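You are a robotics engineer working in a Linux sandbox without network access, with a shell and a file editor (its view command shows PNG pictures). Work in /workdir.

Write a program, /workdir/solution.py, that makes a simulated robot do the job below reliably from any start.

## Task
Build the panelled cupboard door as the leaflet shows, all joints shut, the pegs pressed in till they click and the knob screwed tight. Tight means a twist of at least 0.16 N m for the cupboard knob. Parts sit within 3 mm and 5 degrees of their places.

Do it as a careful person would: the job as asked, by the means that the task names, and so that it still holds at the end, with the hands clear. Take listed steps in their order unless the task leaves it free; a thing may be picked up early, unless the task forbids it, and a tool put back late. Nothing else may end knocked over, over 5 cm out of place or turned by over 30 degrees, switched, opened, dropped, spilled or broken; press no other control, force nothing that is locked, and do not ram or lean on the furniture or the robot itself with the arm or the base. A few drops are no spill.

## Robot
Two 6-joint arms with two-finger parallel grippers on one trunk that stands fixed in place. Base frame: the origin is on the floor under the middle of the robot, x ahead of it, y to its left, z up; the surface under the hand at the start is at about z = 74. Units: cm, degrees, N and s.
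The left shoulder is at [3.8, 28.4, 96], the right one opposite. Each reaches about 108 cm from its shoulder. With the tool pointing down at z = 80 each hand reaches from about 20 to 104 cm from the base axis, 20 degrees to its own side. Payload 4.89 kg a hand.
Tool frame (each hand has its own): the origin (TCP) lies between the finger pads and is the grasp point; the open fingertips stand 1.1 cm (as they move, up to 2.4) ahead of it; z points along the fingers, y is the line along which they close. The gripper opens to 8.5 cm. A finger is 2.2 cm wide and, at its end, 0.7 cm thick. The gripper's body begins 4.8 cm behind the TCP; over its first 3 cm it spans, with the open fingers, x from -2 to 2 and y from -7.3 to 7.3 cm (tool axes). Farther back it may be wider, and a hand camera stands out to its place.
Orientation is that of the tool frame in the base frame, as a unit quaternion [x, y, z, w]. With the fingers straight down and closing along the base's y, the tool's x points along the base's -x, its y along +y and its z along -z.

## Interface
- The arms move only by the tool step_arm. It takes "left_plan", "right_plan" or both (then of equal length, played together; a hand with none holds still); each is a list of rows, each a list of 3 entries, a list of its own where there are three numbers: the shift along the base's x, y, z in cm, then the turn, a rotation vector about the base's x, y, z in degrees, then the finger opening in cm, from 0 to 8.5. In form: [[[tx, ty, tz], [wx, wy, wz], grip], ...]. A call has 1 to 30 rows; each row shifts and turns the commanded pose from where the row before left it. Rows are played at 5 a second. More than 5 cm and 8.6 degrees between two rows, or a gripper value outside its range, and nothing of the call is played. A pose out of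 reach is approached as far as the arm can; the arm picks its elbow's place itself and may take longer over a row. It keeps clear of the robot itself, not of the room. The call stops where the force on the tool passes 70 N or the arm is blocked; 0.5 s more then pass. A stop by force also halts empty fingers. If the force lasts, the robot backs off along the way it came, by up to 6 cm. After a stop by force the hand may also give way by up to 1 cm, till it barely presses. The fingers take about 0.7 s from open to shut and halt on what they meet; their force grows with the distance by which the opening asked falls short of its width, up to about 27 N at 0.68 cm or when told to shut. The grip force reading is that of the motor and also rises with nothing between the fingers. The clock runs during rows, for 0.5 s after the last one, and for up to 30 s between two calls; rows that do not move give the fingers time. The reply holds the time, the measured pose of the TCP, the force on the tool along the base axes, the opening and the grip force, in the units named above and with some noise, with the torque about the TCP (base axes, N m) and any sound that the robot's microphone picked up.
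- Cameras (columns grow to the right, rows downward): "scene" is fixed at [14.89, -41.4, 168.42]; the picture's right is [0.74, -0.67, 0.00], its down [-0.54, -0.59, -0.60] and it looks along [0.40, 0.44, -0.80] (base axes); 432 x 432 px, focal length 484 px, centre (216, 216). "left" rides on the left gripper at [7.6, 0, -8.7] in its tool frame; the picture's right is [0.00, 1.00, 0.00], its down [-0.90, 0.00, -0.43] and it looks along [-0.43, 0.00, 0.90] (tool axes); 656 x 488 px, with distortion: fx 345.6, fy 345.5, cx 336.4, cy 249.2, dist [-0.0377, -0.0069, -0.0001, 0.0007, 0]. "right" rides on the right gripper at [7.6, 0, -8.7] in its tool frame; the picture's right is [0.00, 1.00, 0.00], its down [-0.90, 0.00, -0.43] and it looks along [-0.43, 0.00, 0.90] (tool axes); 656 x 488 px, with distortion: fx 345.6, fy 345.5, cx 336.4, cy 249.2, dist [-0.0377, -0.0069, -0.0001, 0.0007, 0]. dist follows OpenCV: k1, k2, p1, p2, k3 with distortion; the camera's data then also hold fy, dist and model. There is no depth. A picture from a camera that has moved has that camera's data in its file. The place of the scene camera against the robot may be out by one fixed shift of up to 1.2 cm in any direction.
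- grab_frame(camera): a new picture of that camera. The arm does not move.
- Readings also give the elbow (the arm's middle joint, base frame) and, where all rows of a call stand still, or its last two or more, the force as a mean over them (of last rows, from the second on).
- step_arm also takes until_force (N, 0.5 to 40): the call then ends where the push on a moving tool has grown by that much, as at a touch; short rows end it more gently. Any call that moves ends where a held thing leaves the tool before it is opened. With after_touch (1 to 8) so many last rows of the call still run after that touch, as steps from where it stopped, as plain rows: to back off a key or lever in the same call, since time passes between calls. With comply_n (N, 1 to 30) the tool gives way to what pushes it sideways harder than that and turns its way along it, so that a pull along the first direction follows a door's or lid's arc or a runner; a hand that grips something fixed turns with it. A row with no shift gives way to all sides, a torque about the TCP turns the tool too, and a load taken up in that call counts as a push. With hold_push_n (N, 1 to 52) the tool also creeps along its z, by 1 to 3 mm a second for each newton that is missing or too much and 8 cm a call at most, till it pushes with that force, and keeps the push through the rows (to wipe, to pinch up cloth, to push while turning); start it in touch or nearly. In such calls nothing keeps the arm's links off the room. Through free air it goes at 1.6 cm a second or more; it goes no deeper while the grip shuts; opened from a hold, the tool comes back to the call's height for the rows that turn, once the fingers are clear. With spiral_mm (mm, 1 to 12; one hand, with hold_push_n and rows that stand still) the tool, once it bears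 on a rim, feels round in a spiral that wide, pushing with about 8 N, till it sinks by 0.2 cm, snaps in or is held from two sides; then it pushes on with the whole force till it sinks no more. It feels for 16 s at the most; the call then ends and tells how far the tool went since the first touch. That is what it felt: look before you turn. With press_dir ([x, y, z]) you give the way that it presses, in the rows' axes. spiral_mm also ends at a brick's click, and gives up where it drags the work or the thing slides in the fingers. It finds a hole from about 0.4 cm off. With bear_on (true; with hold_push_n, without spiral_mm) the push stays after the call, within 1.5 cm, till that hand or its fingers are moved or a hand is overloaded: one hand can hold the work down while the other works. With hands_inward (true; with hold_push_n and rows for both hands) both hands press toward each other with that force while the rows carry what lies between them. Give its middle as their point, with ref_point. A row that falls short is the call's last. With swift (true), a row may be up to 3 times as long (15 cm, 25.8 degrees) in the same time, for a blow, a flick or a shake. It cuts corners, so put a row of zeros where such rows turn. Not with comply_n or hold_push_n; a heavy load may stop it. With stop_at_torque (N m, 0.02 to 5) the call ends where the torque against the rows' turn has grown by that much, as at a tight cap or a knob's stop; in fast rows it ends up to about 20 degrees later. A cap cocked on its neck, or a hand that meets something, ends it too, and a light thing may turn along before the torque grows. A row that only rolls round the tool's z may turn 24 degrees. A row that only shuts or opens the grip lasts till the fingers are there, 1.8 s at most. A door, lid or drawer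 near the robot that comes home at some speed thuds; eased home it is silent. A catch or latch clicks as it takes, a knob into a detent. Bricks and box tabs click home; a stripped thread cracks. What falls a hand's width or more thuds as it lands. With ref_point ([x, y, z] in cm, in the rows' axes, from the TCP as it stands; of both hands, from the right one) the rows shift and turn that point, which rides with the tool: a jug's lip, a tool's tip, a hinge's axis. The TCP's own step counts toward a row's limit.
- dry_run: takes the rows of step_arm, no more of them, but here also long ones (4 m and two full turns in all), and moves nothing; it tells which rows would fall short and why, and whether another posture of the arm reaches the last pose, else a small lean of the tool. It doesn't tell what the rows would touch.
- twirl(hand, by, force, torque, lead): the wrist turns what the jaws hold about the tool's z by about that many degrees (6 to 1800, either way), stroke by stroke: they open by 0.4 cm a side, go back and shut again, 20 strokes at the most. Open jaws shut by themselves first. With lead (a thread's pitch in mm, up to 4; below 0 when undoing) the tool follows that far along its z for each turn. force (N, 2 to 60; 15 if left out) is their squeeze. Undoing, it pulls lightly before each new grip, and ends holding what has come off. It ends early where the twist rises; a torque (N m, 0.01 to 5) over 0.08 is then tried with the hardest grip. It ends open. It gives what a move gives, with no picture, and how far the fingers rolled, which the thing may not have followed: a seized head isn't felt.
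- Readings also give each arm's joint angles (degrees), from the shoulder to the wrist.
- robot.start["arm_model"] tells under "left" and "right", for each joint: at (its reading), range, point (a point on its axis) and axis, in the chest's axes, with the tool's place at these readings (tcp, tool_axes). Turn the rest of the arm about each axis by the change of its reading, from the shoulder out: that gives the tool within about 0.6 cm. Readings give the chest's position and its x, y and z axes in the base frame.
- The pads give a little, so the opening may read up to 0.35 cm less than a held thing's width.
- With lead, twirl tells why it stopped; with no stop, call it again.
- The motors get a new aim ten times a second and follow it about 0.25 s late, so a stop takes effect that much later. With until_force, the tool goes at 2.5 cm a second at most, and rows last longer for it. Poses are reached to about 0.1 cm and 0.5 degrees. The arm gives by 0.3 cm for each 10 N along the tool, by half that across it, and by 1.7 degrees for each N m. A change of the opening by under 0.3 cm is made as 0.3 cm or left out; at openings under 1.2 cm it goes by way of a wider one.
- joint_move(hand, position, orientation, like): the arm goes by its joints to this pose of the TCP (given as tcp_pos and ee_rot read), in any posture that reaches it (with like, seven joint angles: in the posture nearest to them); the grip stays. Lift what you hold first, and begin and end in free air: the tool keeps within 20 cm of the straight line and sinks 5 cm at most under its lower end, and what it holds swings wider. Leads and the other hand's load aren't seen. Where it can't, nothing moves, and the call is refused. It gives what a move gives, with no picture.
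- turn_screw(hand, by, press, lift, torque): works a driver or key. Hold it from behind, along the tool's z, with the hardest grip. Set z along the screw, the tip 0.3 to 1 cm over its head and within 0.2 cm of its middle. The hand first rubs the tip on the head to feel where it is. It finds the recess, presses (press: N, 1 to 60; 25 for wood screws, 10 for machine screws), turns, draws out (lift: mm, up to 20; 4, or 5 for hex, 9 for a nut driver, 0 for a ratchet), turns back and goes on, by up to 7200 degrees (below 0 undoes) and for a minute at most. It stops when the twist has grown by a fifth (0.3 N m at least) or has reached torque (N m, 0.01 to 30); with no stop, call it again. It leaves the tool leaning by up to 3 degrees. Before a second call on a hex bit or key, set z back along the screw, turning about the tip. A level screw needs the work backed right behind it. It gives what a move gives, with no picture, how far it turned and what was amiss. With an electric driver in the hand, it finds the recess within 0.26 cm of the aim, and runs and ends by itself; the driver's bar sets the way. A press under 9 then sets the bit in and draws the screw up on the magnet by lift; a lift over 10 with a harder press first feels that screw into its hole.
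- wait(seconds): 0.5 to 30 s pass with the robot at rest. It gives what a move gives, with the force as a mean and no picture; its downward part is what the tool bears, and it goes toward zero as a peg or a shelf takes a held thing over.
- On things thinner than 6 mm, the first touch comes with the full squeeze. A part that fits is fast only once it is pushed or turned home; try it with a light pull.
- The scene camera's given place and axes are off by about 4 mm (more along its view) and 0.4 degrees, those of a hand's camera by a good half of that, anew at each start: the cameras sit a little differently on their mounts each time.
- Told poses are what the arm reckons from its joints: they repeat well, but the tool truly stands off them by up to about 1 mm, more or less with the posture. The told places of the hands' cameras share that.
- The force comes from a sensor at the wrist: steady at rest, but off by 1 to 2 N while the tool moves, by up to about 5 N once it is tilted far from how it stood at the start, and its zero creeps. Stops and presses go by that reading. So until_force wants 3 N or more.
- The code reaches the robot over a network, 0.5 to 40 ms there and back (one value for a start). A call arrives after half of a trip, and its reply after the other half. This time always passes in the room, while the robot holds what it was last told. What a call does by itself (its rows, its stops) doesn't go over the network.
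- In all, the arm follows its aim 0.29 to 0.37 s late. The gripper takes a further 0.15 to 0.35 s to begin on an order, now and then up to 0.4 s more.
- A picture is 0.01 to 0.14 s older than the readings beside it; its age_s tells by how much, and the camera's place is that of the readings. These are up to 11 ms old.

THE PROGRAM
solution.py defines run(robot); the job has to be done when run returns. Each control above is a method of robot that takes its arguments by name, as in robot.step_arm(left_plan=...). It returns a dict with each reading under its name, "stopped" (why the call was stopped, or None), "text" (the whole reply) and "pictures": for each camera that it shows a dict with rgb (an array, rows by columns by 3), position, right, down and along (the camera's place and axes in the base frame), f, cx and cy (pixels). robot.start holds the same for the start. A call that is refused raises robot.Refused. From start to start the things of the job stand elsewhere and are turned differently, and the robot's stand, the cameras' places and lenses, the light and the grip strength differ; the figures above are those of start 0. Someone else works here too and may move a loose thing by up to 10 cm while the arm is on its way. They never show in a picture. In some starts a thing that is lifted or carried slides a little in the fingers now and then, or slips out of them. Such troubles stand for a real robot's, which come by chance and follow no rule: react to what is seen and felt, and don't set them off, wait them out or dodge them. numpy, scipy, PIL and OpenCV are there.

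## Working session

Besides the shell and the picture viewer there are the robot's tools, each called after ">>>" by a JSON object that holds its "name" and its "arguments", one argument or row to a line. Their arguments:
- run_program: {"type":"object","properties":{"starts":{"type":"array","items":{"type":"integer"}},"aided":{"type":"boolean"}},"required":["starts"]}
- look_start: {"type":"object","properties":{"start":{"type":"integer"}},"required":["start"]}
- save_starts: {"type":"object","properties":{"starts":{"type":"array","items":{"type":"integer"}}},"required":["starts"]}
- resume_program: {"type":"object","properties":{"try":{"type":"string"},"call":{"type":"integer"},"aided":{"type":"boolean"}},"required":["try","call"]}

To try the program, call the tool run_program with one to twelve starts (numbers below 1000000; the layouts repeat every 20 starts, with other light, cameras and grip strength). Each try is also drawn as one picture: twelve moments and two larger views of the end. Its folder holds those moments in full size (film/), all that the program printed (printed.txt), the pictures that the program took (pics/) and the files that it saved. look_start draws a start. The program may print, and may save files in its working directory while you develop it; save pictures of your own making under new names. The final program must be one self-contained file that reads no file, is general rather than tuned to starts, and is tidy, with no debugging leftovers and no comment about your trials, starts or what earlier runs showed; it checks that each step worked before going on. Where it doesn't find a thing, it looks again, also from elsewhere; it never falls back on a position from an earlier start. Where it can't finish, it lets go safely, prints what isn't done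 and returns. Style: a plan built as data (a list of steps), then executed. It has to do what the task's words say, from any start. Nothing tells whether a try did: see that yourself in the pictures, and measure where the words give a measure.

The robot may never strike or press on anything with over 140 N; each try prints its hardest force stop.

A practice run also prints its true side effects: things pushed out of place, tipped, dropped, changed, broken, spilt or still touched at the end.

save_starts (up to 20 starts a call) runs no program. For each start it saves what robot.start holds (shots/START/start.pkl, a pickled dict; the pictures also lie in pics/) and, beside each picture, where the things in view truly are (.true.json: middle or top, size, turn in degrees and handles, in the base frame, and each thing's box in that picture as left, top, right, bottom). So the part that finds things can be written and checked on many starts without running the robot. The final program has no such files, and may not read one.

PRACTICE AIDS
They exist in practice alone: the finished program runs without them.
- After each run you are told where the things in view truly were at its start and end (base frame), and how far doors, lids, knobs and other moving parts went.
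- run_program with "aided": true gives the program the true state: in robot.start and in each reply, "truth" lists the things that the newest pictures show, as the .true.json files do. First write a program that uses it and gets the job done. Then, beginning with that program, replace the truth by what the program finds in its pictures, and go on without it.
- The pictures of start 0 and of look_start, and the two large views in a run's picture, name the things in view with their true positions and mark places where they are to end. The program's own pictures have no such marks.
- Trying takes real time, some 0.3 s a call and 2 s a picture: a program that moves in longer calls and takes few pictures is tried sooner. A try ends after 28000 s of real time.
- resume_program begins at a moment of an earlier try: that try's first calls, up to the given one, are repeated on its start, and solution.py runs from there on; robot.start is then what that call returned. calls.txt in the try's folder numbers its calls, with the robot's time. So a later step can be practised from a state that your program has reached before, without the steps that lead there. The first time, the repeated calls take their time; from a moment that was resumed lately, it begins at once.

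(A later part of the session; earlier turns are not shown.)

```bash
cd /workdir; cat src/35_fit.py src/40_arm.py
```

```text
BLOOM = .035  # how far beyond its true place a bright edge shows


def outline(kind):
    """Points on the kind's level edges, and at each the way in which the picture should turn darker."""
    points, ways = [], []
    for *half, bottom, top in kind.boxes:
        for axis, sign, z in itertools.product((0, 1), (1, -1), (bottom, top)):
            run = half[1 - axis] - .3
            way = np.eye(3)[axis] * sign
            for along in np.linspace(-run, run, int(run * 4) + 2):
                points.append(way * half[axis] + np.eye(3)[1 - axis] * along + (0, 0, z))
                ways.append(way)
    for *centre, radius in kind.holes:
        for way in (turn(angle)[:, 0] for angle in range(0, 360, 20)):
            points.append(centre + way * radius)
            ways.append(-way)
    return np.array(points), np.array(ways)


def covered(points, eye, things):
    """Which points lie in or behind one of the things, given as (kind, pose)."""
    hidden = np.zeros(len(points), bool)
    for kind, pose in things:
        start = to_local(pose, points)
        ray = to_local(pose, eye) - start + 1e-9
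        for x, y, bottom, top in kind.boxes:
            cuts = (np.array([(-x, -y, bottom - .01), (x, y, top + .01)])[:, None] - start) / ray
            hidden |= np.maximum(cuts.min(0).max(1), 0) < cuts.max(0).min(1)
    return hidden


class Edges:
    """How sharply one view turns darker across a part's expected edges, where no other part lies before or behind."""

    def __init__(self, view, kind, pose, others, span):
        self.view = view
        local, ways = outline(kind)
        local = local + ways * BLOOM
        points, across = to_world(pose, local), ways @ frame(pose)[0].T
        self.pixel = np.linalg.norm(points.mean(0) - view.position) / view.focal[0]
        self.steps = np.arange(-int(span / self.pixel) * 2 - 8, int(span / self.pixel) * 2 + 9) * self.pixel / 2
        values, shown = view.sample(view.red, points[:, None] + across[:, None] * self.steps[:, None])
        beside = points + across * .15 + np.outer(local[:, 2] > 0, (0, 0, .03))
        sight = beside - view.position
        depth = np.minimum(np.where((sight * across).sum(1) < 0, .3, 1.05), local[:, 2])
        backdrop = beside - sight * (depth / sight[:, 2])[:, None]
        keep = (shown[:, abs(self.steps) < 3 * self.pixel].all(1) & ~covered(beside, view.position, [(kind, pose)])
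                & ~covered(backdrop, view.position, others))
        drop = -np.gradient(values, axis=1) * 2 / (values + 15)
        self.strength = (np.tanh(np.maximum(drop, 0) / .15) * shown)[keep]
        self.local, self.ways, self.points, self.across = local[keep], ways[keep], points[keep], across[keep]

    def score(self, moves):
        """The summed strength for each small move (dx, dy, dyaw) of the part in its own axes."""
        lever = np.radians(self.local[:, 0] * self.ways[:, 1] - self.local[:, 1] * self.ways[:, 0])
        shift = moves @ np.column_stack([self.ways[:, :2], lever]).T
        index = np.clip(np.rint((shift - self.steps[0]) * 2 / self.pixel), 0, len(self.steps) - 1).astype(int)
        return self.strength[np.arange(len(self.local)), index].sum(1)

    def lock(self):
        """Notes where in the picture the nearest real edge runs, and how clear it is."""
        near = self.strength * np.exp(-.5 * (self.steps / self.pixel / 2.5) ** 2)
        peak = self.steps[near.argmax(1)]
        mass = (self.strength * (abs(self.steps - peak[:, None]) < 2.1 * self.pixel)) ** 3 + 1e-12
        shift = mass @ self.steps / mass.sum(1)
        self.weight = near.max(1)
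        self.found = self.view.project(self.points + self.across * shift[:, None])
        tangent = self.view.project(self.points + np.cross(self.across, (0, 0, .05))) - self.view.project(self.points)
        self.normal = tangent[:, ::-1] * (1, -1) / np.linalg.norm(tangent, axis=1, keepdims=True)

    def misfit(self, pose):
        """In pixels, for each point."""
        return ((self.view.project(to_world(pose, self.local)) - self.found) * self.normal).sum(1)

    def cost(self, pose):
        return np.arctan(self.misfit(pose) / 1.4) * self.weight


def edges_in(views, kind, pose, others, span):
    return [e for e in (Edges(view, kind, pose, others, span) for view in views) if len(e.local) > 12]


def fit(kind, pose, views, others=(), span=.8):
    """Refines a pose by the part's edges. Gives it with the share of the shown edge points that agree: the
    lesser of that on its long sides and that on its ends and holes."""
    edges = edges_in(views, kind, pose, others, 2 * span)
    if not edges:
        return pose, 0
    steps = np.linspace(-span, span, 17)
    moves = corners(steps, steps, np.degrees(steps[::2] / np.hypot(*kind.half)))
    pose = compose(pose, moves[sum(e.score(moves) for e in edges).argmax()])
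    for _ in range(3):
        edges = edges_in(views, kind, pose, others, 0)
        if not edges:
            return pose, 0
        for e in edges:
            e.lock()
        start = pose
        pose = least_squares(lambda p: np.concatenate([e.cost(p) for e in edges] + [(p - start) * .5]), start).x
    agrees = np.concatenate([(abs(e.misfit(pose)) < 1.7) & (e.weight > .2) for e in edges])
    on_side = np.concatenate([abs(e.ways[:, 1]) == 1 for e in edges])
    return pose, min(agrees[group].sum() / (group.sum() + 4) for group in (on_side, ~on_side))


def find_fallen(views, kind, bounds, things):
    """How a part rests that may have fallen onto the things: the share of its edges that agree, its kind and pose."""
    chart = Chart(views, bounds, 3)
    for other, pose in things:
        if (other is PANEL) == (kind is PANEL):
            chart.shown *= outside(other, to_local(pose, chart.points)) > .5
    _, near = chart.match(kind, chart.like(kind.colour))
    rests = [(0, 0, 0), (THICK, 0, 0)] + [(1.2, *(17 * turn(near[2] + angle)[:2, 0])) for angle in range(0, 360, 45)]
    guesses = itertools.product([kind], {STILE: (0, 180), PANEL: (0, 90)}.get(kind, (0,)), rests)
    found = []
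    for shape, angle, rest in [*guesses] + [(edgewise(kind), 0, rests[0])] * (kind is not PANEL):
        pose = np.append(near + (0, 0, angle), rest)
        for span in (1.6, .4, .2):
            pose, share = fit(shape, pose, views, things, span)
        found.append((share, shape, pose))
    return max(found, key=lambda option: option[0])


def calibrate(views, things):
    """The camera's true mount, from views of resting things with the wrist turned all round; None where
    the views do not agree on it."""
    mount, poses = np.zeros(6), np.array([pose for _, pose in things])

    def cost(values, soft):
        for view in views:
            view.set_mount(values[:6])
        now = values[6:].reshape(-1, 3)
        errors = [e.misfit(now[i]) * e.weight / 3 if soft else e.cost(now[i]) for i, e in edges]
        return np.concatenate(errors + [values[:6] * 3, (now - poses).ravel() * .1])

    for first in (True, False, False):
        edges, agreeing = [], set()
        for (i, (kind, _)), view in itertools.product(enumerate(things), views):
            others = things[:i] + things[i + 1:]
            pose, share = fit(kind, poses[i], [view], others, .9 if first else .2)
            for e in edges_in([view], kind, pose, others, 0):
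                if share > .45 and len(e.local) > 60:
                    e.lock()
                    edges.append((i, e))
                    if np.linalg.norm((pose - poses[i])[:2]) < .08:
                        agreeing.add(view)
        values = least_squares(cost, np.append(mount, poses), args=(first,)).x
        cost(values, first)
        mount, poses = values[:6], values[6:].reshape(-1, 3)
    return mount if len(agreeing) >= .7 * len(views) else None


KNOB_PROFILE = np.array([(1.1, 3.2), (1.47, 2.8), (1.35, 1.6), (.9, 0)])  # radius, height


def knob_scores(views, places):
    """For each place, how evenly a standing knob shows there: two sharp rings, an outline darker than the table
    and a greyer top."""
    ways = np.array([turn(angle)[:, 0] for angle in range(0, 360, 24)])
    total, count = np.zeros((2, len(places), len(ways)))
    for view in views:
        light = np.minimum(view.tint[..., 0], .5)
        warmth = np.minimum(cv2.GaussianBlur(view.tint[..., 1] + view.tint[..., 2], (0, 0), 1.5), .05)
        seen = np.flatnonzero(view.sample(light, places + (0, 0, 2.8))[1])

        def drop(image, first, second):
            return view.sample(image, first)[0] - view.sample(image, second)[0]

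        for chunk in np.array_split(seen, len(seen) // 9000 + 1):
            feet, rays = places[chunk, None], places[chunk] - view.position
            slope = rays @ ways.T / (-rays[:, 2:] - 2.8)
            widest = KNOB_PROFILE[(KNOB_PROFILE[:, 0] + slope[..., None] * KNOB_PROFILE[:, 1]).argmax(-1)]
            rim = feet + ways * widest[..., :1] + widest[..., 1:] * (0, 0, 1)
            pixel = ways * np.linalg.norm(rays, axis=1)[:, None, None] / view.focal[0]
            rings = [feet + ways * radius + (0, 0, height) for radius, height in KNOB_PROFILE[:2]]
            signs = [np.linalg.norm(drop(view.log, ring + pixel, ring - pixel), axis=-1) for ring in rings]
            signs += [drop(light, rim + ways * .3, rim - ways * .15),
                      drop(warmth, rim + ways * .7, feet + ways * .8 + (0, 0, 3))]
            shown = view.sample(light, rim + ways * .3)[1]
            total[chunk] += np.tanh(np.array(signs) / .15).mean(0) * shown
            count[chunk] += shown
    scores = total / (count + .3)
    return scores.mean(1) - scores.std(1) / 2


def find_knob(views, bounds, things):
    """The best place for the knob within bounds and clear of the things, and its score up to 1."""
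    for cell in (.25, .05):
        places = grid(np.arange(*bounds[0], cell), np.arange(*bounds[1], cell), TABLE).reshape(-1, 3)
        for kind, pose in things:
            places = places[outside(kind, to_local(pose, places)) > 1]
        if not len(places):
            return 0, None
        scores = knob_scores(views, places)
        best = places[scores.argmax(), :2]
        bounds = best[:, None] + (-.4, .4)
    return scores.max(), np.append(best, 0)


def best_trace(view, lines, near, yaws):
    """Where near a place the picture best shows edges along some lines: a score up to 1 and the pose."""
    points, steps, found = [], [], []
    for a, b in (pair for line in lines for pair in zip(line, line[1:])):
        count = int(np.linalg.norm(b - a) / .3) + 1
        points += [a + (b - a) * (i + .5) / count for i in range(count)]
        steps += [np.cross(b - a, (0, 0, .07)) / np.linalg.norm((b - a)[:2])] * count
    places = grid(*(np.arange(-2, 2, .08) + near[:2, None]), TABLE).reshape(-1, 1, 3)
    for yaw in yaws:
        spots, across = places + points @ turn(yaw).T, steps @ turn(yaw).T
        scores = (view.change(spots, across) - view.change(spots, np.cross(across, (0, 0, 1)))).mean(1)
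        found.append((scores.max(), np.append(places[scores.argmax(), 0, :2], yaw)))
    return max(found, key=lambda option: option[0])


def knob_attitude(view, near):
    """How the knob rests, by a picture taken straight above it: its kind, a score up to 1 and its pose."""
    top, head, bore, foot = ([turn(angle)[:, 0] * radius + (0, 0, height) for angle in range(0, 361, 20)]
                             for radius, height in (*KNOB_PROFILE[:2], (.3, 3.2), (.95, 3.2)))
    flank = np.array([(1.6, 0, 2), (1.6, 1, 1.5), (.2, 1, 1.5), (0, 1.47, 1.5),
                      (-1.2, 1.47, 1.5), (-1.6, 1.1, 1.5), (-1.6, 0, 2.4)])
    standing = UPENDED_KNOB, *best_trace(view, (bore, foot), near, (0,))
    if standing[1] < .36:
        standing = KNOB, *best_trace(view, (top, head), near, (0,))
    lying = LYING_KNOB, *best_trace(view, (flank, flank * (1, -1, 1)), near, range(0, 360, 8))
    return max(standing, lying, key=lambda option: option[1])


# A peg is (middle, axis from tip to head). Its outline has rows of (way along the axis, radius, direction in the
# picture), first for its two flanks, then for its head and its tapered tip.
PEG_OUTLINE = np.array([(along, .45, angle) for angle in (0, 180) for along in (-1.3, -.6, .1, .8, 1.5, 2)]
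                       + [(2.15, .44, angle) for angle in (50, 90, 130)]
                       + [(-2, .33, -20), (-2.15, .27, -90), (-2, .33, 200)])


def peg_edges(views, pegs):
    """For each peg and each point of its outline, how sharply the views change across it, up to 1."""
    middles, axes = pegs[:, None, 0], pegs[:, None, 1]
    along, radius, angle = PEG_OUTLINE.T[..., None]
    c, s = np.cos(np.radians(angle)), np.sin(np.radians(angle))
    total = count = 0
    for view in views:
        rays = middles - view.position
        pixel = np.linalg.norm(rays, axis=-1, keepdims=True) / view.focal[0]
        side = unit(np.cross(axes, rays))
        ahead, squash = np.cross(unit(rays), side), (axes * unit(rays)).sum(-1, keepdims=True) ** 2
        outward = (c * side + s * squash * ahead) / np.sqrt(c * c + s * s * squash + 1e-4)
        points = middles + axes * along + radius * outward
        across, onward = (view.change(points, way * pixel) for way in (c * side + s * ahead, c * ahead - s * side))
        shown = view.sample(view.red, points)[1]
        total, count = total + (across - .3 * onward) * shown, count + shown
    return total / (count + .3)


def peg_colour(views, points):
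    tints, shown = map(np.array, zip(*(view.sample(view.tint, points) for view in views)))
    likeness = np.exp(-.5 * (((tints - (.55, .07, .2)) / (.45, .065, .085)) ** 2).sum(-1))
    return (likeness * shown).sum(0) / (shown.sum(0) + .3)


def peg_belief(views, pegs):
    """For each peg, how well the weakest of its flanks and its pair of ends shows, with a share for its colour."""
    *flanks, ends = (part.mean(1) for part in np.split(peg_edges(views, pegs), 3, 1))
    colour = peg_colour(views, pegs[:, :1] + pegs[:, 1:] * [[-.8], [.5], [1.9]]).mean(1)
    return np.min([*flanks, ends + .1], 0) + colour / 2


def tops(points, things, margin=0):
    """For each box of the things and each point, the level of the box's top if it lies under the point, else 0."""
    return np.array([top * (abs(to_local(pose, points)[:, :2]) < (x + margin, y + margin)).all(1)
                     for kind, pose in things for x, y, _, top in kind.boxes])


def resting_pegs(bounds, things):
    """Pegs that stand, lie or sit in a hole within bounds, on whatever is there; by attitude and place."""
    feet = grid(*(np.arange(low, high, .25) for low, high in bounds), TABLE).reshape(-1, 3)
    feet[:, 2] += tops(feet, things).max(0)
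    attitudes = [(2.15, (0, 0, 1)), (.95, (0, 0, 1))] + [(.45, turn(yaw)[:, 0]) for yaw in range(0, 180, 15)]
    return [np.stack([feet + (0, 0, height), 0 * feet + axis], 1) for height, axis in attitudes]


def likely_pegs(views, bounds, things, known):
    """Yields the places that look most like a peg, the best first, away from the known places."""
    pegs = np.vstack([row[peg_colour(views, row[:, 0]) > .15] for row in resting_pegs(bounds, things)])
    beliefs = np.concatenate([peg_belief(views, part) for part in np.array_split(pegs, len(pegs) // 5000 + 1)])
    for place in known:
        beliefs[np.linalg.norm(pegs[:, 0, :2] - place[:2], axis=1) < .8] = 0
    while len(pegs) and beliefs.max() > 0:
        place = pegs[beliefs.argmax(), 0] * (1, 1, 0)
        beliefs[np.linalg.norm(pegs[:, 0, :2] - place[:2], axis=1) < 2] = 0
        yield place


def fit_peg(views, bounds, things):
    """The peg that close views show best about some bounds: the belief in it, its tilt, its level and its pose.
    A panel's recess looks much like a peg that lies in it, so such a peg is believed less."""
    pegs, random = np.vstack(resting_pegs(bounds, things)), np.random.default_rng(0)
    for spread in (.25, .15, .1, .06, .04, .02):
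        pegs = np.repeat(pegs[np.argsort(peg_edges(views, pegs).mean(1))[-30:]], 50, 0)
        pegs += random.normal(0, spread, pegs.shape) * [[1], [.5]]
        pegs[::2, 1] *= np.where(pegs[::2, 1, 2:] < .6, -1, 1)
        pegs[:, 1] = unit(pegs[:, 1])
    middle, axis = best = pegs[peg_edges(views, pegs).mean(1).argmax()]
    seen = np.degrees(np.arccos(axis[2]))
    below = tops(middle + np.outer((-1.5, 0, 1.5), axis), things, .6).ravel()
    tilts = (0,) if seen < 10 else (90,) if abs(seen - 90) < 8 else (90, seen) if abs(seen - 90) < 15 else (seen,)
    misfit, tilt, level = min((abs(peg_kind(tilt, level).middle[2] - middle[2]), tilt, level)
                              for tilt in tilts for level in {*below, SOCKET * (tilt == 0)})
    like_recess = tilt == 90 and level == PANEL.boxes[1][3]
    belief = peg_belief(views, best[None])[0] - max(misfit - .3, 0) / 4 - .15 * like_recess
    if tilt % 90:
        level = max(middle[2] - peg_kind(tilt, 0).middle[2], 0)
    return belief, tilt, level, np.append(middle[:2], np.degrees(np.arctan2(-axis[1], -axis[0])))


def groove_depth(view, pose, side, others):
    """How much darker the middle of a rail's side is than its upper lip; None where the view does not show it."""
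    lip, slot = (to_world(pose, corners(np.linspace(-5, 5, 15), (2 * side,), zs)).reshape(15, -1, 3)
                 for zs in ((2, 2.2), (1.2, 1.4, 1.6)))
    light = np.log(view.rgb[..., 0] + 5)
    (upper, _), (lower, shown) = view.sample(light, lip), view.sample(light, slot)
    shown = shown.all(1) & ~covered(slot[:, 0] + turn(pose[2])[:, 1] * side * .1, view.position, others)
    return np.median((upper.mean(1) - lower.mean(1))[shown]) if shown.sum() > 5 else None


def paleness(views, pose):
    """Lower for the dark rail than for the end rails."""
    points = to_world(pose, corners(np.linspace(-5, 5, 11), (-1, 0, 1), (THICK,)))
    tints = np.vstack([values[shown] for values, shown in (view.sample(view.tint, points) for view in views)])
    return np.median(tints, 0) @ (.3, -.3, 1)


def stud_is_bare(view, pose):
    """Whether the knob stile's wood shows round the stud."""
    points = to_world(pose, corners(STUD[0] + np.array([-.6, .6]), STUD[1] + np.array([-.6, .6]), (THICK,)))
    return np.median(view.sample(view.tint, points)[0][:, 1:].sum(1)) > .22


def brassiness(views, pose, stud=STUD - (0, 0, .5)):
    """How much yellower a stile is at the stud's place than beside it."""
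    levels = []
    for view in views:
        points = to_world(pose, stud + corners((0, -2, 2), (0,), (0,)))
        yellow, shown = view.sample(view.tint[..., 2] - view.tint[..., 1], points)
        if shown.all():
            levels.append(yellow[0] - yellow[1:].mean())
    return np.mean(levels or [0])


def top_side(views, pose):
    """The pose of a part on its edge, turned so that a stud shows on its +y side."""
    sides = itertools.product((pose, compose(pose, (0, 0, 180))), ((STUD[0], 2, 2.4), (-STUD[0], 2, 2)))
    return max(sides, key=lambda side: brassiness(views, *side))[0]


# ---------------------------------------------------------------- the arms
# A tool pose is (x, y, z, yaw, lean, bank). At yaw 0 the camera is on the robot's side of the fingers; a lean tips
# the fingers away from the camera, about the line along which they close, and a bank takes that line off the level.

def rotation(tool):
    (c, bank_c), (s, bank_s) = np.cos(np.radians(tool[4:])), np.sin(np.radians(tool[4:]))
    return turn(tool[3]) @ [[1, 0, 0], [0, bank_c, -bank_s], [0, bank_s, bank_c]] @ [[-c, 0, s], [0, 1, 0], [-s, 0, -c]]


def tool_pose(point, axes):
    yaw = np.degrees(np.arctan2(-axes[0, 1], axes[1, 1]))
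    ahead = turn(yaw)[:, 0] @ axes
    return np.array([*point, yaw, *np.degrees([np.arctan2(ahead[2], -ahead[0]), np.arcsin(axes[2, 1])])])


def raised(tool, height):
    return tool + (0, 0, height, 0, 0, 0)


@functools.lru_cache(None)
def hand_spheres(opening):
    """Spheres (x, y, z, radius) in the tool frame that outline the fingers, their links, the camera and the body."""
    parts = [corners(np.linspace(-1.1, 1.1, 5), np.outer((1, -1), (opening / 2, opening / 2 + thick)).ravel(),
                     (fingertip(opening) - depth,))
             for depth, thick in ((0, .75), (.7, .98), (1.4, 1.23), (2.2, 1.5), (3, 2.1), (3.9, 2.7))]
    parts += [corners((-2, 0, 2), np.linspace(-7.3, 7.3, 15), (-4.8,)),
              corners(np.linspace(4, 11, 7), np.linspace(-3, 3, 6), (-7,)), corners((11,), (-3, 0, 3), (-10, -13))]
    return np.vstack([np.pad(np.vstack(parts), ((0, 0), (0, 1))), [(0, 0, z, 4.5) for z in (-9.5, -12, -16, -20)]])


class Posture:
    """How an arm stands at a tool pose: its stretch from the shoulder, its last joint's roll and its wrist."""

    def __init__(self, side, tool):
        axes, shoulder = rotation(tool), np.array([6, 42 * side, 96])
        wrist = tool[:3] - 24.2 * axes[:, 2]
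        x, y, _ = wrist - shoulder
        heading = np.degrees(np.arctan2(y, x) + side * np.arcsin(13.4 / max(np.hypot(x, y), 14)))
        ahead, across, _ = turn(heading).T
        link = np.cross(axes[:, 2], across)
        knuckle = wrist - 10 * link / np.linalg.norm(link)
        self.stretch = np.hypot((knuckle - shoulder) @ ahead, knuckle[2] - shoulder[2])
        self.roll = np.degrees(np.arctan2(-link @ axes[:, 1], -link @ axes[:, 0]))
        self.yaw = heading + self.roll + wrap(tool[3] - heading - self.roll)
        self.spheres = np.column_stack([[wrist, knuckle, knuckle + 13.4 * side * across], [6] * 3])
        self.possible = (20 < self.stretch < 81 and abs(self.roll) < 168 and side * tool[1] > -36
                         and -72 < tool[4] < 37 and knuckle[2] > TABLE + 8)


class Arm:
    def __init__(self, robot, name):
        self.robot, self.name, self.side = robot, name, SIDE[name]
        self.reply = robot.start
        self.opening = 8.5
        self.mount = np.zeros(6)
        self.clicks = 0
        self.rest = np.array([50, 52 * self.side, 104, 0, 0, 0])

    def reading(self, name):
        return self.reply[f'{self.name}_{name}']

    @property
    def axes(self):
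        return Rotation.from_quat(self.reading('ee_rot')).as_matrix()

    @property
    def tool(self):
        return tool_pose(self.reading('tcp_pos'), self.axes)

    def call(self, control, **arguments):
        """Runs a control of the robot and gives the reason for which it stopped, if any."""
        try:
            self.reply = getattr(self.robot, control)(**arguments)
        except self.robot.Refused as refusal:
            raise Trouble(f'the robot refused {control}: {refusal}')
        self.clicks += bool(re.search('snap|click', str(self.reply.get('heard'))))
        return self.reply['stopped']

    def play(self, rows, **options):
        """Plays rows of (shift, turn). Tells whether they ended at the force that until_force asks for."""
        plan = [[list(map(float, shift)), list(map(float, twist)), float(self.opening)] for shift, twist in rows]
        for first in range(0, len(plan), 30):
            stopped = self.call('step_arm', **{f'{self.name}_plan': plan[first:first + 30]}, **options)
            if stopped and 'as much as was asked' in stopped:
                return True
            if stopped:
                raise Trouble(stopped)
        return False

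    def line(self, start, goal, pace):
        """Tool poses a row apart from start to goal, turning the way round that the wrist allows."""
        start, goal = (np.array([*tool[:3], Posture(self.side, tool).yaw, *tool[4:]]) for tool in (start, goal))
        count = max(np.linalg.norm((goal - start)[:3]) / pace, np.linalg.norm((goal - start)[3:]) / 7.5)
        return np.linspace(start, goal, int(count) + 2)

    def rows(self, goal, pace):
        line = self.line(self.tool, goal, pace)
        axes = Rotation.from_matrix([self.axes] + [rotation(tool) for tool in line[1:]])
        return list(zip(np.diff(line[:, :3], axis=0), (axes[1:] * axes[:-1].inv()).as_rotvec(degrees=True)))

    def move(self, goal, within=.5):
        """Goes straight to a tool pose through free air, and corrects what is left over."""
        for _ in range(3):
            self.play(self.rows(goal, 4 if self.opening else 3) + [STILL])
            miss = np.linalg.norm((self.tool - goal)[:3])
            if miss < within:
                return
        if miss > .5:
            raise Trouble(f'the {self.name} hand stays {miss:.1f} cm short of its aim')

    def rise(self):
        self.move(raised(self.tool, max(TABLE + 12 - self.tool[2], 0)))

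    def touch(self, goal, force, pace=.5):
        """Feels its way toward a tool pose. Tells whether it met something."""
        return self.play(self.rows(goal, pace), until_force=force)

    def jaws(self, opening):
        self.opening = opening
        self.play([STILL])

    def holds(self, width):
        return -.45 < self.reading('opening') - width < .3

    def view(self):
        picture = self.robot.grab_frame(camera=self.name)['pictures'][self.name]
        return View(picture, self.reading('opening'), self.mount)
```

```bash
cd /workdir; cat src/50_bench.py src/60_handling.py
```

```text
# ---------------------------------------------------------------- what is known of the table

@dataclass(frozen=True)
class Grip:
    """A way to hold a thing: by which arm, where along it and how deep, how turned and how wide opened for it."""
    arm: Arm
    kind: Kind
    shift: float
    flip: float
    lean: float
    floor: float
    slack: float

    @property
    def opening(self):
        return self.kind.width + self.slack

    def tool(self, pose, height=0):
        """The tool pose that holds a thing at its pose, or that stands off its top by some height."""
        c, s = np.cos(np.radians(self.lean)), np.sin(np.radians(self.lean))
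        tip = fingertip(self.kind.width)
        axes, origin = frame(compose(pose, (self.shift, 0, self.flip)))
        point = origin + axes @ ((.6 - tip) * s, 0, self.floor + tip * c + 1.1 * abs(s) + height)
        return tool_pose(point, axes @ rotation((0, 0, 0, 0, self.lean, 0)))

    def leaving(self, after):
        """The same hold once the tool has tipped and raised the thing so that it rests as the kind after."""
        lean = self.lean + (self.kind.tilt - after.tilt) * (1 if self.flip else -1)
        plain = replace(self, kind=after, shift=0, lean=lean, floor=0, slack=RELEASE)
        now, then = self.tool((0, 0, 0)), plain.tool((0, 0, 0))
        shift, _, floor = after.middle - then[:3] - rotation(then) @ rotation(now).T @ (self.kind.middle - now[:3])
        return replace(plain, shift=shift, floor=floor)


def rim(kind):
    """Points round a kind's plan, at the height of its foot."""
    return np.unique(outline(kind)[0][::3] * (1, 1, 0), axis=0) + (0, 0, kind.boxes[0][2])


def spacing(thing, kind, pose):
    """How far a thing lies from the plan of a kind at a pose; negative where they overlap."""
    return outside(kind, to_local(pose, to_world(thing.pose, rim(thing.kind)))).min()


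def alike(kind, pose):
    return [compose(pose, (0, 0, angle)) for angle in range(0, 360, kind.symmetry)]


class Bench:
    """The things on the table, and the room that they leave."""

    def __init__(self, robot):
        self.arms = [Arm(robot, name) for name in SIDE]
        self.active = self.arms[0]
        self.hinge, self.knob_stile = Thing('hinge stile', STILE), Thing('knob stile', STILE)
        self.batten, self.block, self.knob = Thing('batten', BATTEN), Thing('peg block', BLOCK), Thing('knob', KNOB)
        self.things = [self.batten, self.hinge, self.knob_stile, Thing('panel', PANEL), Thing('panel', PANEL),
                       self.block, Thing('dark rail', DARK_RAIL), Thing('end rail', RAIL), Thing('end rail', RAIL),
                       self.knob]
        self.pegs = [Thing('peg', PEG, base=self.block, place=spot) for spot in PEG_SPOTS]
        self.table = self.leaflet = self.site = self.held = self.underway = self.inspector = None
        self.surveys = self.block_yaw = 0
        self.done = set()

    @property
    def door(self):
        return compose(self.hinge.pose, (0, -2.2, -90)) if self.hinge.slot else self.site

    def loose(self):
        return [thing for thing in self.things if not (thing.slot or thing.base or thing in (self.batten, self.block))]

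    def built(self):
        return [thing for thing in self.things if thing.slot]

    def arms_near(self, thing):
        return sorted(self.arms, key=lambda arm: -arm.side * thing.pose[1])

    def lag(self, part, slot):
        """A part's pose against its slot, in the door's axes; the yaw as far as the part's symmetry tells."""
        off = relative(self.door, part.pose) - slot.place
        return np.append(off[:2], wrap(off[2], part.kind.symmetry))

    def solids(self, *skip):
        """The resting things, as (kind, pose)."""
        skip += self.held[:1] if self.held else ()
        return [(thing.kind, thing.pose) for thing in self.things + self.pegs
                if thing.pose is not None and thing not in skip]

    def clearance(self, spheres, solids):
        """The least gap between some spheres and the wall behind the table, the leaflet or the solids."""
        points, faces = spheres[:, :3], self.leaflet.equations
        gaps = [self.table[0, 1] + 3 - points[:, 0], (points @ faces[:, :3].T + faces[:, 3]).max(1)]
        for kind, pose in solids:
            local = abs(to_local(pose, points))
            gaps += [(local - (x, y, top)).max(1) for x, y, _, top in kind.boxes]
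        return (np.min(gaps, 0) - spheres[:, 3]).min()

    def room(self, arm, tool, opening, solids, load=()):
        """The least gap between the hand at a tool pose and all else; far below 0 where the arm cannot stand so."""
        posture = Posture(arm.side, tool)
        if not posture.possible:
            return -np.inf
        spheres = np.vstack([hand_spheres(opening), *load])
        spheres[:, :3] = spheres[:, :3] @ rotation(tool).T + tool[:3]
        return self.clearance(np.vstack([spheres, posture.spheres]), solids)

    def strain(self, arm, tool, opening, solids):
        """How awkward a tool pose is; infinite where it cannot be taken."""
        above = Posture(arm.side, raised(tool, HOVER))
        gap = self.room(arm, tool, opening, solids) if above.possible else -1
        if gap < .05:
            return np.inf
        return (6 * max(.8 - gap, 0) + max(above.stretch - 77, 0) + max(-arm.side * tool[1], 0) / 10
                + abs(above.roll) / 90 + max(tool[4] - 15, 0) / 5)

    def choose_grip(self, thing, start, goals, after=None, **limits):
        """The easiest grip that takes a thing from the start to one of the goals, given as (cost, pose), where it
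        may rest as another kind. Gives it with the poses at which it takes and leaves the thing, or None.
        Limits override those of the thing's kind."""
        kind, solids = replace(thing.kind, **limits), self.solids(thing)
        after = after or kind
        ends = ([(0, pose) for pose in alike(kind, start)],
                [(cost, pose) for cost, goal in goals for pose in alike(after, goal)])
        options = itertools.product(self.arms, kind.shifts, (0, 180) if kind.symmetry == 360 else (0,),
                                    range(-kind.lean, kind.lean + 1, 5), kind.floors, (1.6, .8, RELEASE))
        grips = [Grip(arm, kind, *option) for arm, *option in options]

        def fuss(grip):
            return (abs(grip.lean) / 4 + abs(grip.shift) / 2 + 3 * (grip.floor - kind.floors[0]) + 1.5 / grip.slack ** 2
                    + 1.5 * (grip.arm is not self.active))

        best = np.inf, None
        for grip in sorted(grips, key=fuss):
            total, chosen = fuss(grip), []
            for end, hold in zip(ends, (grip, grip.leaving(after))):
                least, where = best[0] - total, None
                for cost, pose in end:
                    if cost < least and hold.floor > (-.5 if hold.kind.tilt else 0):
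                        cost += self.strain(hold.arm, hold.tool(pose), hold.opening, solids)
                        if cost < least:
                            least, where = cost, pose
                if where is None:
                    break
                total += least
                chosen.append(where)
            else:
                best = total, (grip, *chosen)
        return best[1]

    def vantage(self, arm, pose, aim):
        """A clear tool pose, turned like the flat pose, that has it at the aim in the tool frame, or None."""
        for lean in (0, 10, 20, -10):
            tool = np.array([*to_world(pose, (0, 0, 2)), pose[2], lean, 0])
            tool[:3] -= rotation(tool) @ aim
            if self.room(arm, tool, 8.5, self.solids()) > 1:
                return tool

    def route(self, arm, goal, load):
        """Waypoints to a tool pose: straight, else by way of a height, else also backing off from the leaflet."""
        if self.leaflet is None:
            return [goal]
        up, over = (raised(tool, max(TABLE + 12 - tool[2], 0)) for tool in (arm.tool, goal))
        backs = [np.append(min(tool[0], self.batten.pose[0] - 22), tool[1:]) for tool in (up, over)]
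        solids = self.solids()

        def gap(way):
            return min(1.2, *(self.room(arm, tool, arm.opening, solids, load)
                              for a, b in zip([arm.tool] + way, way) for tool in arm.line(a, b, 2)[1:]))

        return max([[goal], [up, over, goal], [up, *backs, over, goal]], key=gap)

    def lane(self, slot, part, margin):
        """The box that a part sweeps on its way into a slot, as (kind, pose)."""
        x, y = abs(turn(slot.place[2])[:2, :2]) @ part.kind.half
        box = Kind(((x + slot.lane / 2 + margin, y + margin, 0, THICK),))
        return box, compose(self.door, (slot.place[0] - slot.lane / 2, slot.place[1], 0))

    def in_the_way(self, slot, part):
        lane = self.lane(slot, part, 2)
        return [thing for thing in self.loose() if thing is not part and spacing(thing, *lane) < 0]

    def free_spots(self, thing, near):
        """Places for a thing off the door's ground and clear of all else, as (cost, pose), the best first."""
        cells = grid(*(np.arange(low, high, .5) for low, high in self.table), TABLE)
        ground = Kind(((17.5, 18, 0, 0),)), compose(self.door, (-17.5, 0, 0))
        low, high = self.leaflet.min_bound[:2], self.leaflet.max_bound[:2]
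        gaps = [outside(kind, to_local(pose, cells)) for kind, pose in self.solids(thing) + [ground]]
        gaps += [np.maximum(low - cells[..., :2], cells[..., :2] - high).max(-1) - 2,
                 np.minimum(cells[..., :2] - self.table[:, 0], self.table[:, 1] - cells[..., :2]).min(-1)]
        gaps = np.min(gaps, 0)
        centres = np.argwhere(gaps[::3, ::3] > thing.kind.half[1]) * 3
        spots = []
        for yaw in range(0, min(thing.kind.symmetry, 180), 15):
            index = np.rint(centres[:, None] + (rim(thing.kind) @ turn(yaw).T)[:, :2] * 2).astype(int)
            gap = gaps[tuple(np.clip(index, 0, np.array(gaps.shape) - 1).T)].min(0)
            places = cells[tuple(centres.T)][:, :2]
            costs = (np.linalg.norm(places - near[:2], axis=1) / 8 + 2 * np.maximum(3 - gap, 0)
                     + np.maximum(places[:, 0] - 75, 0) / 3)
            spots += [(costs[i], np.append(places[i], yaw + flip)) for i in np.argsort(costs + 99 * (gap < 1))[:25:3]
                      for flip in range(0, thing.kind.symmetry, 180) if gap[i] >= 1]
        return sorted(spots, key=lambda spot: spot[0])[:60]

    def choose_site(self):
        """Where along the batten to build: by the hinge stile if it lies there, and clear of the peg block."""
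        face = compose(self.batten.pose, (0, .8, -90))
        lying = relative(face, self.hinge.pose)

        def cost(shift):
            x, y, _ = to_local(compose(face, (0, shift, 0)), to_world(self.block.pose, rim(BLOCK))).T
            gap = np.min([np.maximum(-27 - x, abs(y) - 15.5), np.maximum(-33.5 - x, abs(y) - 11.2)])
            return 10 * max(3 - gap, 0) + abs(shift - lying[1] * (lying[0] > -8)) / 2 + abs(shift) / 4

        self.site = compose(face, (0, min(np.arange(-4.5, 4.6, .1), key=cost), 0))


# ---------------------------------------------------------------- looking and handling

class Workshop(Bench):
    """Looks at the things and moves them, one arm at a time while the other rests."""

    def travel(self, arm, goal, opening=None):
        if arm is not self.active:
            self.travel(self.active, self.active.rest)
            self.active = arm
        if opening is not None:
            arm.opening = opening
        load = []
        if self.held:
            thing, grip, pose = self.held
            tool = grip.tool(pose)
            load = [np.pad((to_world(pose, rim(thing.kind)) - tool[:3]) @ rotation(tool), ((0, 0), (0, 1)))]
        for tool in self.route(arm, goal, load):
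            if np.abs(wrap(tool - arm.tool)).max() > .6:
                arm.move(tool)
        if opening is not None and abs(arm.reading('opening') - opening) > .3:
            arm.jaws(opening)
        if self.held and not arm.holds(self.held[0].kind.width):
            raise Trouble(f'the {self.held[0].name} has left the fingers')

    def view(self, arm):
        view = arm.view()
        if self.table is None:
            view.set_tint(grid(np.arange(58, 86), np.arange(-40, 41), TABLE))
            return view
        bare = grid(*(np.arange(low, high) for low, high in self.table), TABLE).reshape(-1, 3)
        bare = bare[((bare < self.leaflet.min_bound) | (bare > self.leaflet.max_bound)).any(1)]
        view.set_tint(bare[~covered(bare, view.position, self.solids())])
        return view

    def measure(self, thing, views):
        """Where the views show a thing that is near its last place; None if they do not."""
        if thing is self.knob:
            score, pose = find_knob(views, thing.pose[:2, None] + (-1.5, 1.5), [])
            return pose if score > (.28 if len(views) == 1 else .47) else None
        pose, share = fit(thing.kind, thing.pose, views, self.solids(thing))
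        return pose if share > .3 else None

    def locate(self, arm, thing, views=None):
        """Updates a thing's place from a new picture, or from the given ones."""
        views = views or [self.view(arm)]
        pose = self.measure(thing, views)
        if pose is None:
            raise Trouble(f'the {thing.name} is not seen where it lay')
        thing.place = pose
        return views[0]

    def overlook(self):
        """Pictures of the whole table, each time from other places."""
        sway = np.array([(0, 0, 0, 0, 0), (-3, 4, -2, 10, 0), (1, -4, -4, -10, 0)][self.surveys % 3])
        self.surveys += 1
        self.inspector = None
        views = []
        for arm in sorted(self.arms, key=lambda arm: arm is not self.active):
            for x, y, z, lean in ((56, 11, 114, -10), (74, 11, 112, 0), (74, 42, 112, 0), (56, 42, 114, -10)):
                self.travel(arm, np.append(sway + (x, 4 + y * arm.side, z, 0, lean), 0), 8.5)
                views.append(self.view(arm))
        return views

    def survey(self, views):
        """Measures all things in pictures of the whole table, and finds those that are not where they lay."""
        if self.site is None:
            self.find_fixtures(views)
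        views = [view.without(self.leaflet.points) for view in views]
        for thing in self.things[1:]:
            if thing.place is not None and thing.base is None:
                thing.place = self.measure(thing, views)
        for kind, height, mark in ((STILE, 2.7, brassiness), (PANEL, 2, None), (BLOCK, 2, None), (RAIL, 2.4, paleness)):
            lost = [thing for thing in self.things if thing.place is None and thing.kind.boxes == kind.boxes]
            if lost:
                self.find_parts(views, lost, height, mark)
        if self.knob.place is None:
            score, pose = find_knob(views, self.table + (1, -1), self.solids())
            if score < .4:
                raise Trouble('the knob is not found')
            self.knob.place = pose

    def find_fixtures(self, views):
        batten = find_batten(views)
        if batten is None:
            raise Trouble('the batten is not found')
        self.batten.place = fit(BATTEN, batten, views)[0]
        self.table, self.leaflet = find_table(views, batten), ConvexHull(find_leaflet(views, batten))

    def find_parts(self, views, lost, height, mark):
        """Finds parts of one shape, and tells them apart by a mark that rises from the first to the last."""
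        kind = lost[-1].kind
        chart = Chart(views, self.table + (-2, 2), height)
        likeness = np.max([chart.like(thing.kind.colour) for thing in lost], 0)
        solids, poses = self.solids(), []
        for thing in lost:
            for taken, pose in solids:
                likeness *= outside(taken, to_local(pose, chart.points)) > .5
            score, pose = chart.match(kind, likeness, prior=-1. * (chart.points[..., 0] > self.table[0, 1] - 1.5))
            pose, share = max((fit(kind, pose + (0, 0, flip), views, solids) for flip in (0, 180)),
                              key=lambda found: found[1])
            if score < .2 or share < .25:
                raise Trouble(f'the {thing.name} is not found')
            poses.append(pose)
            solids.append((kind, pose))
        if kind is BLOCK:
            poses[0][2] = self.block_yaw = self.block_yaw + wrap(poses[0][2] - self.block_yaw, 180)
        for thing, pose in zip(lost, sorted(poses, key=lambda pose: mark(views, pose)) if mark else poses):
            thing.place, thing.groove_seen = pose, False

    def unseat(self, part):
        """Notes that a part no longer sits in the door."""
        self.done.discard(part.slot.name)
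        part.slot = None
        if part is self.knob_stile:
            for inner in self.built():
                inner.place, inner.base = inner.pose, None

    def find_groove(self, rail):
        """Looks at an end rail's sides, and turns its pose so that the groove is on its +y side."""
        depths = {}
        for side, arm in itertools.product((1, -1), self.arms_near(rail)):
            tool = self.vantage(arm, rail.pose - (0, 0, 90 * side), (-3.5, 0, 7))
            if tool is None or side in depths or max(depths.values(), default=0) > .3:
                continue
            self.travel(arm, tool, 0)
            depth = groove_depth(self.locate(arm, rail), rail.pose, side, self.solids(rail))
            if depth is not None:
                depths[side] = depth
        if sum(side * (depth - .17) for side, depth in depths.items()) < 0:
            rail.place = rail.place + (0, 0, 180)
        rail.groove_seen = len(depths) == 2 or max(depths.values(), default=0) > .3

    def inspect(self, arm):
        """Looks at the door from above. Parts that are seen off their places count as not built in."""
        tool = self.vantage(arm, compose(self.door, (-12, 0, 0)), (1.9, 0, 19))
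        if tool is None:
            raise Trouble('the door cannot be looked at from above')
        self.travel(arm, tool, 8.5)
        views = [self.view(arm)]
        for part in self.built():
            if part.base is None:
                self.locate(arm, part, views)
        self.inspector = arm
        if self.knob.base and stud_is_bare(views[0], self.knob_stile.pose):
            self.knob.kind, self.knob.base, self.knob.place = KNOB, None, None
            self.done -= {'knob set', 'knob tight'}
            raise Trouble('the knob is not on its stud')
        for part in self.built():
            if (abs(self.lag(part, part.slot)) > (.3, .6, 4)).any():
                self.unseat(part)
        if self.built() == [self.hinge] and (abs(relative(self.site, self.door)) > (.5, 3, 2)).any():
            self.unseat(self.hinge)

    def approach(self, thing, grip, pose):
        """Hovers over a thing and looks at it anew, unless it has fallen and was just examined. The poses are the
        thing's own or, where it is symmetric, alike."""
        turned = relative(thing.pose, pose)
        self.travel(grip.arm, grip.tool(pose, HOVER), 8.5)
        if not thing.kind.tilt and (thing.base or thing) in self.things:
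            self.locate(grip.arm, thing.base or thing)
        return compose(thing.pose, turned)

    def grasp(self, thing, grip, pose):
        """From above a thing, comes down round it and closes the fingers."""
        arm = grip.arm
        arm.opening = grip.opening
        arm.move(grip.tool(pose, HOVER - 1.5), .08)
        if arm.touch(grip.tool(pose), 6) and arm.tool[2] - grip.tool(pose)[2] > .3:
            raise Trouble(f'the fingers met something on their way down to the {thing.name}')
        self.held = thing, grip, None
        arm.jaws(0)
        if not arm.holds(thing.kind.width):
            raise Trouble(f'the fingers shut to {arm.reading("opening")} cm, which is not the {thing.name}')

    def lift(self, thing, grip, pose):
        pose = self.approach(thing, grip, pose)
        self.grasp(thing, grip, pose)
        self.held = thing, grip, pose
        grip.arm.move(raised(grip.tool(pose), HOVER))

    def lower(self, grip, pose):
        """Lowers the held thing at a pose till it rests. Gives how far above its level that is."""
        tool = grip.tool(pose)
        self.travel(grip.arm, raised(tool, HOVER))
        grip.arm.touch(raised(tool, 1), 5)
        for force in (4, 12):
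            grip.arm.touch(raised(tool, -.8), force, .2)
            if grip.arm.tool[2] - tool[2] < 1:
                break
        return grip.arm.tool[2] - tool[2]

    def let_go(self):
        (thing, grip, _), self.held = self.held, None
        grip.arm.jaws(max(grip.arm.reading('opening'), thing.kind.width + RELEASE))
        grip.arm.move(raised(grip.arm.tool, HOVER))

    def carry(self, thing, grip, start, goal):
        if thing in self.things and thing is not self.knob:
            self.underway = thing
        self.lift(thing, grip, start)
        if self.lower(grip, goal) > 1:
            raise Trouble(f'something lies where the {thing.name} was to be set down')
        thing.place = goal
        self.let_go()
        self.locate(grip.arm, thing)
        self.underway = None

    def park(self, thing, onward=None, **limits):
        """Moves a thing off the door's ground; with an onward pose, to where one grip can take it on to that."""
        if thing is self.knob:
            self.right_knob()
        spots = self.free_spots(thing, thing.pose if onward is None else onward)
        if onward is not None:
            handy = (spot for spot in spots if self.choose_grip(thing, spot[1], [(0, onward)], **limits))
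            spots = list(itertools.islice(handy, 16))
        choice = self.choose_grip(thing, thing.pose, spots)
        if choice is None:
            raise Trouble(f'there is no way to move the {thing.name} aside')
        self.carry(thing, *choice)

    def way_to(self, thing, goal, **limits):
        """A grip that takes a thing to the goal, if need be after moving it or its nearest neighbour."""
        if not self.choose_grip(thing, thing.pose, [(0, thing.pose)]):
            others = [other for other in self.loose() if other is not thing]
            if others:
                self.park(min(others, key=lambda other: spacing(thing, other.kind, other.pose)))
        if not self.choose_grip(thing, thing.pose, [(0, goal)], **limits):
            self.park(thing, goal, **limits)
        choice = self.choose_grip(thing, thing.pose, [(0, goal)], **limits)
        if choice is None:
            raise Trouble(f'no grip takes the {thing.name} to its place')
        return choice

    def tip(self, thing, *kinds):
        """Sets a fallen thing down on a free and handy spot, as the first of the kinds that one grip can make of it.
        Tells whether there was such a grip."""
        spots = [(np.linalg.norm((spot - thing.pose)[:2]) / 8, spot * (1, 1, 0))
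                 for near in corners((50, 65), (-40, -25, 25, 40), (0,))
                 for _, spot in self.free_spots(thing, near)[:1]]
        for after in kinds:
            if choice := self.choose_grip(thing, thing.pose, spots, after):
                grip, start, goal = choice
                self.lift(thing, grip, start)
                self.lower(grip.leaving(after), goal)
                thing.kind, thing.place = after, goal
                self.let_go()
                return True
        return False

    def retrieve(self, views):
        """If the part that was underway has fallen onto others or its edge, lays it flat. Tells whether it had."""
        part, views = self.underway, [view.without(self.leaflet.points) for view in views]
        share, kind, pose = find_fallen(views, part.kind, self.table + ((-2, -1), (-2, 2)), self.solids(part))
        if share < .45:
            return False
        if kind is part.kind and to_world(pose, rim(kind))[:, 2].max() < TABLE + .6:
            self.underway = None
            return False
        part.place = None
        if kind is part.kind:
            self.park(Thing(part.name, replace(kind, floors=kind.floors[-1:]), pose))
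        else:
            self.topple(Thing(part.name, kind, top_side(views, pose)), self.free_spots(part, pose))
        return True

    def topple(self, thing, spots):
        """Leans a part that stands on its edge so far over one of the spots that it comes down on it, top up."""
        offset = (0, thing.kind.middle[2] - TABLE + .9, 0)
        goals = [(cost, np.array([*compose(spot, offset), 1.05, *(50 * turn(spot[2])[:2, 0])])) for cost, spot in spots]
        choice = self.choose_grip(thing, thing.pose, goals)
        if choice is None:
            raise Trouble(f'there is no way to lay the {thing.name} flat')
        grip, start, goal = choice
        self.lift(thing, grip, start)
        self.lower(grip, goal)
        grip.arm.jaws(thing.kind.width + RELEASE)
        grip.arm.move(grip.tool(goal, 3))
        self.let_go()

    def look_down(self, thing):
        """A picture from straight above a thing."""
        for height, yaw, arm in itertools.product((8, 14), (0, 45, -45, 90, -90, 135, -135), self.arms_near(thing)):
            tool = self.vantage(arm, np.append(thing.pose[:2], yaw), (7, 0, height))
            if tool is not None:
                self.travel(arm, tool, 8.5)
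                return self.view(arm)
        raise Trouble(f'the {thing.name} cannot be looked at from above')

    def right_knob(self):
        """Looks how the knob rests, and turns it over till it stands on its foot."""
        knob = self.knob
        for _ in range(6):
            kind, score, pose = knob_attitude(self.look_down(knob), knob.pose)
            if score < .3:
                raise Trouble('the knob is not seen where it lay')
            knob.kind, knob.place = kind, pose
            if kind is KNOB:
                return
            if not self.tip(knob, KNOB if kind is LYING_KNOB else replace(LYING_KNOB, symmetry=ROUND), kind):
                break
        raise Trouble('the knob does not stand up')

    def examine(self, peg, reach):
        """Looks from three sides whether a peg is within reach of its place, and notes where and how it rests."""
        near, views = peg.pose[:2], []
        for yaw in (-80, 0, 80):
            for arm in self.arms_near(peg):
                if (tool := self.vantage(arm, np.append(near, yaw), (0, 0, 9))) is not None:
                    self.travel(arm, tool, 8.5)
                    views.append(self.view(arm))
                    break
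        if len(views) > 1:
            belief, tilt, level, pose = fit_peg(views, near[:, None] + (-reach, reach), self.solids(*self.pegs))
            others = [other.pose for other in self.pegs if other is not peg and other.place is not None]
            if belief > .66 and all(np.linalg.norm((pose - other)[:2]) > .8 for other in others):
                if tilt or peg.base is None or np.linalg.norm(pose[:2] - near) > .4:
                    peg.kind, peg.base, peg.place = peg_kind(tilt, level), None, pose
                return True
        peg.base = peg.place = None
        return False

    def find_pegs(self, views):
        """Looks whether the loose pegs are where they were, and searches the likeliest places for the others."""
        for peg in self.pegs:
            if peg.place is not None and peg.kind is not PRESSED_PEG:
                self.examine(peg, .4 if peg.base else 1.5)
        known = [peg.pose for peg in self.pegs if peg.place is not None]
        places = itertools.islice(likely_pegs(views, self.table, self.solids(*self.pegs), known), 30)
        for peg in self.pegs:
            while peg.place is None and (place := next(places, None)) is not None:
                peg.place = place
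                self.examine(peg, 1.5)

    def right_peg(self, peg):
        """Stands a fallen peg on its tip, if a hand can get at it."""
        for _ in range(4):
            fallen = peg.place is not None and peg.kind.tilt
            if not (fallen and (self.tip(peg, STANDING_PEG, LYING_PEG) or self.take_endwise(peg))):
                return
            if not self.examine(peg, 2.5):
                raise Trouble('the peg is not seen where it was set down')

    def take_endwise(self, peg):
        """Moves a peg that lies on the table close along a side, holding it by its ends. Tells whether it can."""
        kind, place = peg.kind, peg.place
        for angle, endwise in ENDWISE_PEGS.items():
            peg.kind, peg.place = endwise, place + (0, 0, angle)
            if kind.boxes == LYING_PEG.boxes and self.tip(peg, endwise):
                return True
        peg.kind, peg.place = kind, place
        return False

    def secure(self):
        """Puts back what is still held, or else sets it down on the spot; then lets go and lifts the hand."""
        arm = self.active
        if self.held:
            thing, grip, pose = self.held
            if pose is not None and arm.holds(thing.kind.width):
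                try:
                    arm.rise()
                    self.lower(grip, pose)
                except Trouble:
                    arm.touch(raised(arm.tool, TABLE - arm.tool[2]), 5)
            self.let_go()
        arm.rise()

    def take_stock(self):
        """After a trouble, frees the hand and looks where everything now is."""
        self.secure()
        views = self.overlook()
        if self.underway and self.retrieve(views):
            views = self.overlook()
        places = [thing.place for thing in self.things]
        try:
            self.survey(views)
        except Trouble:
            for thing, place in zip(self.things, places):
                thing.place = place
            raise
        if self.hinge.slot:
            self.inspect(self.active)
        if self.knob_stile.slot:
            self.find_pegs(views)
```

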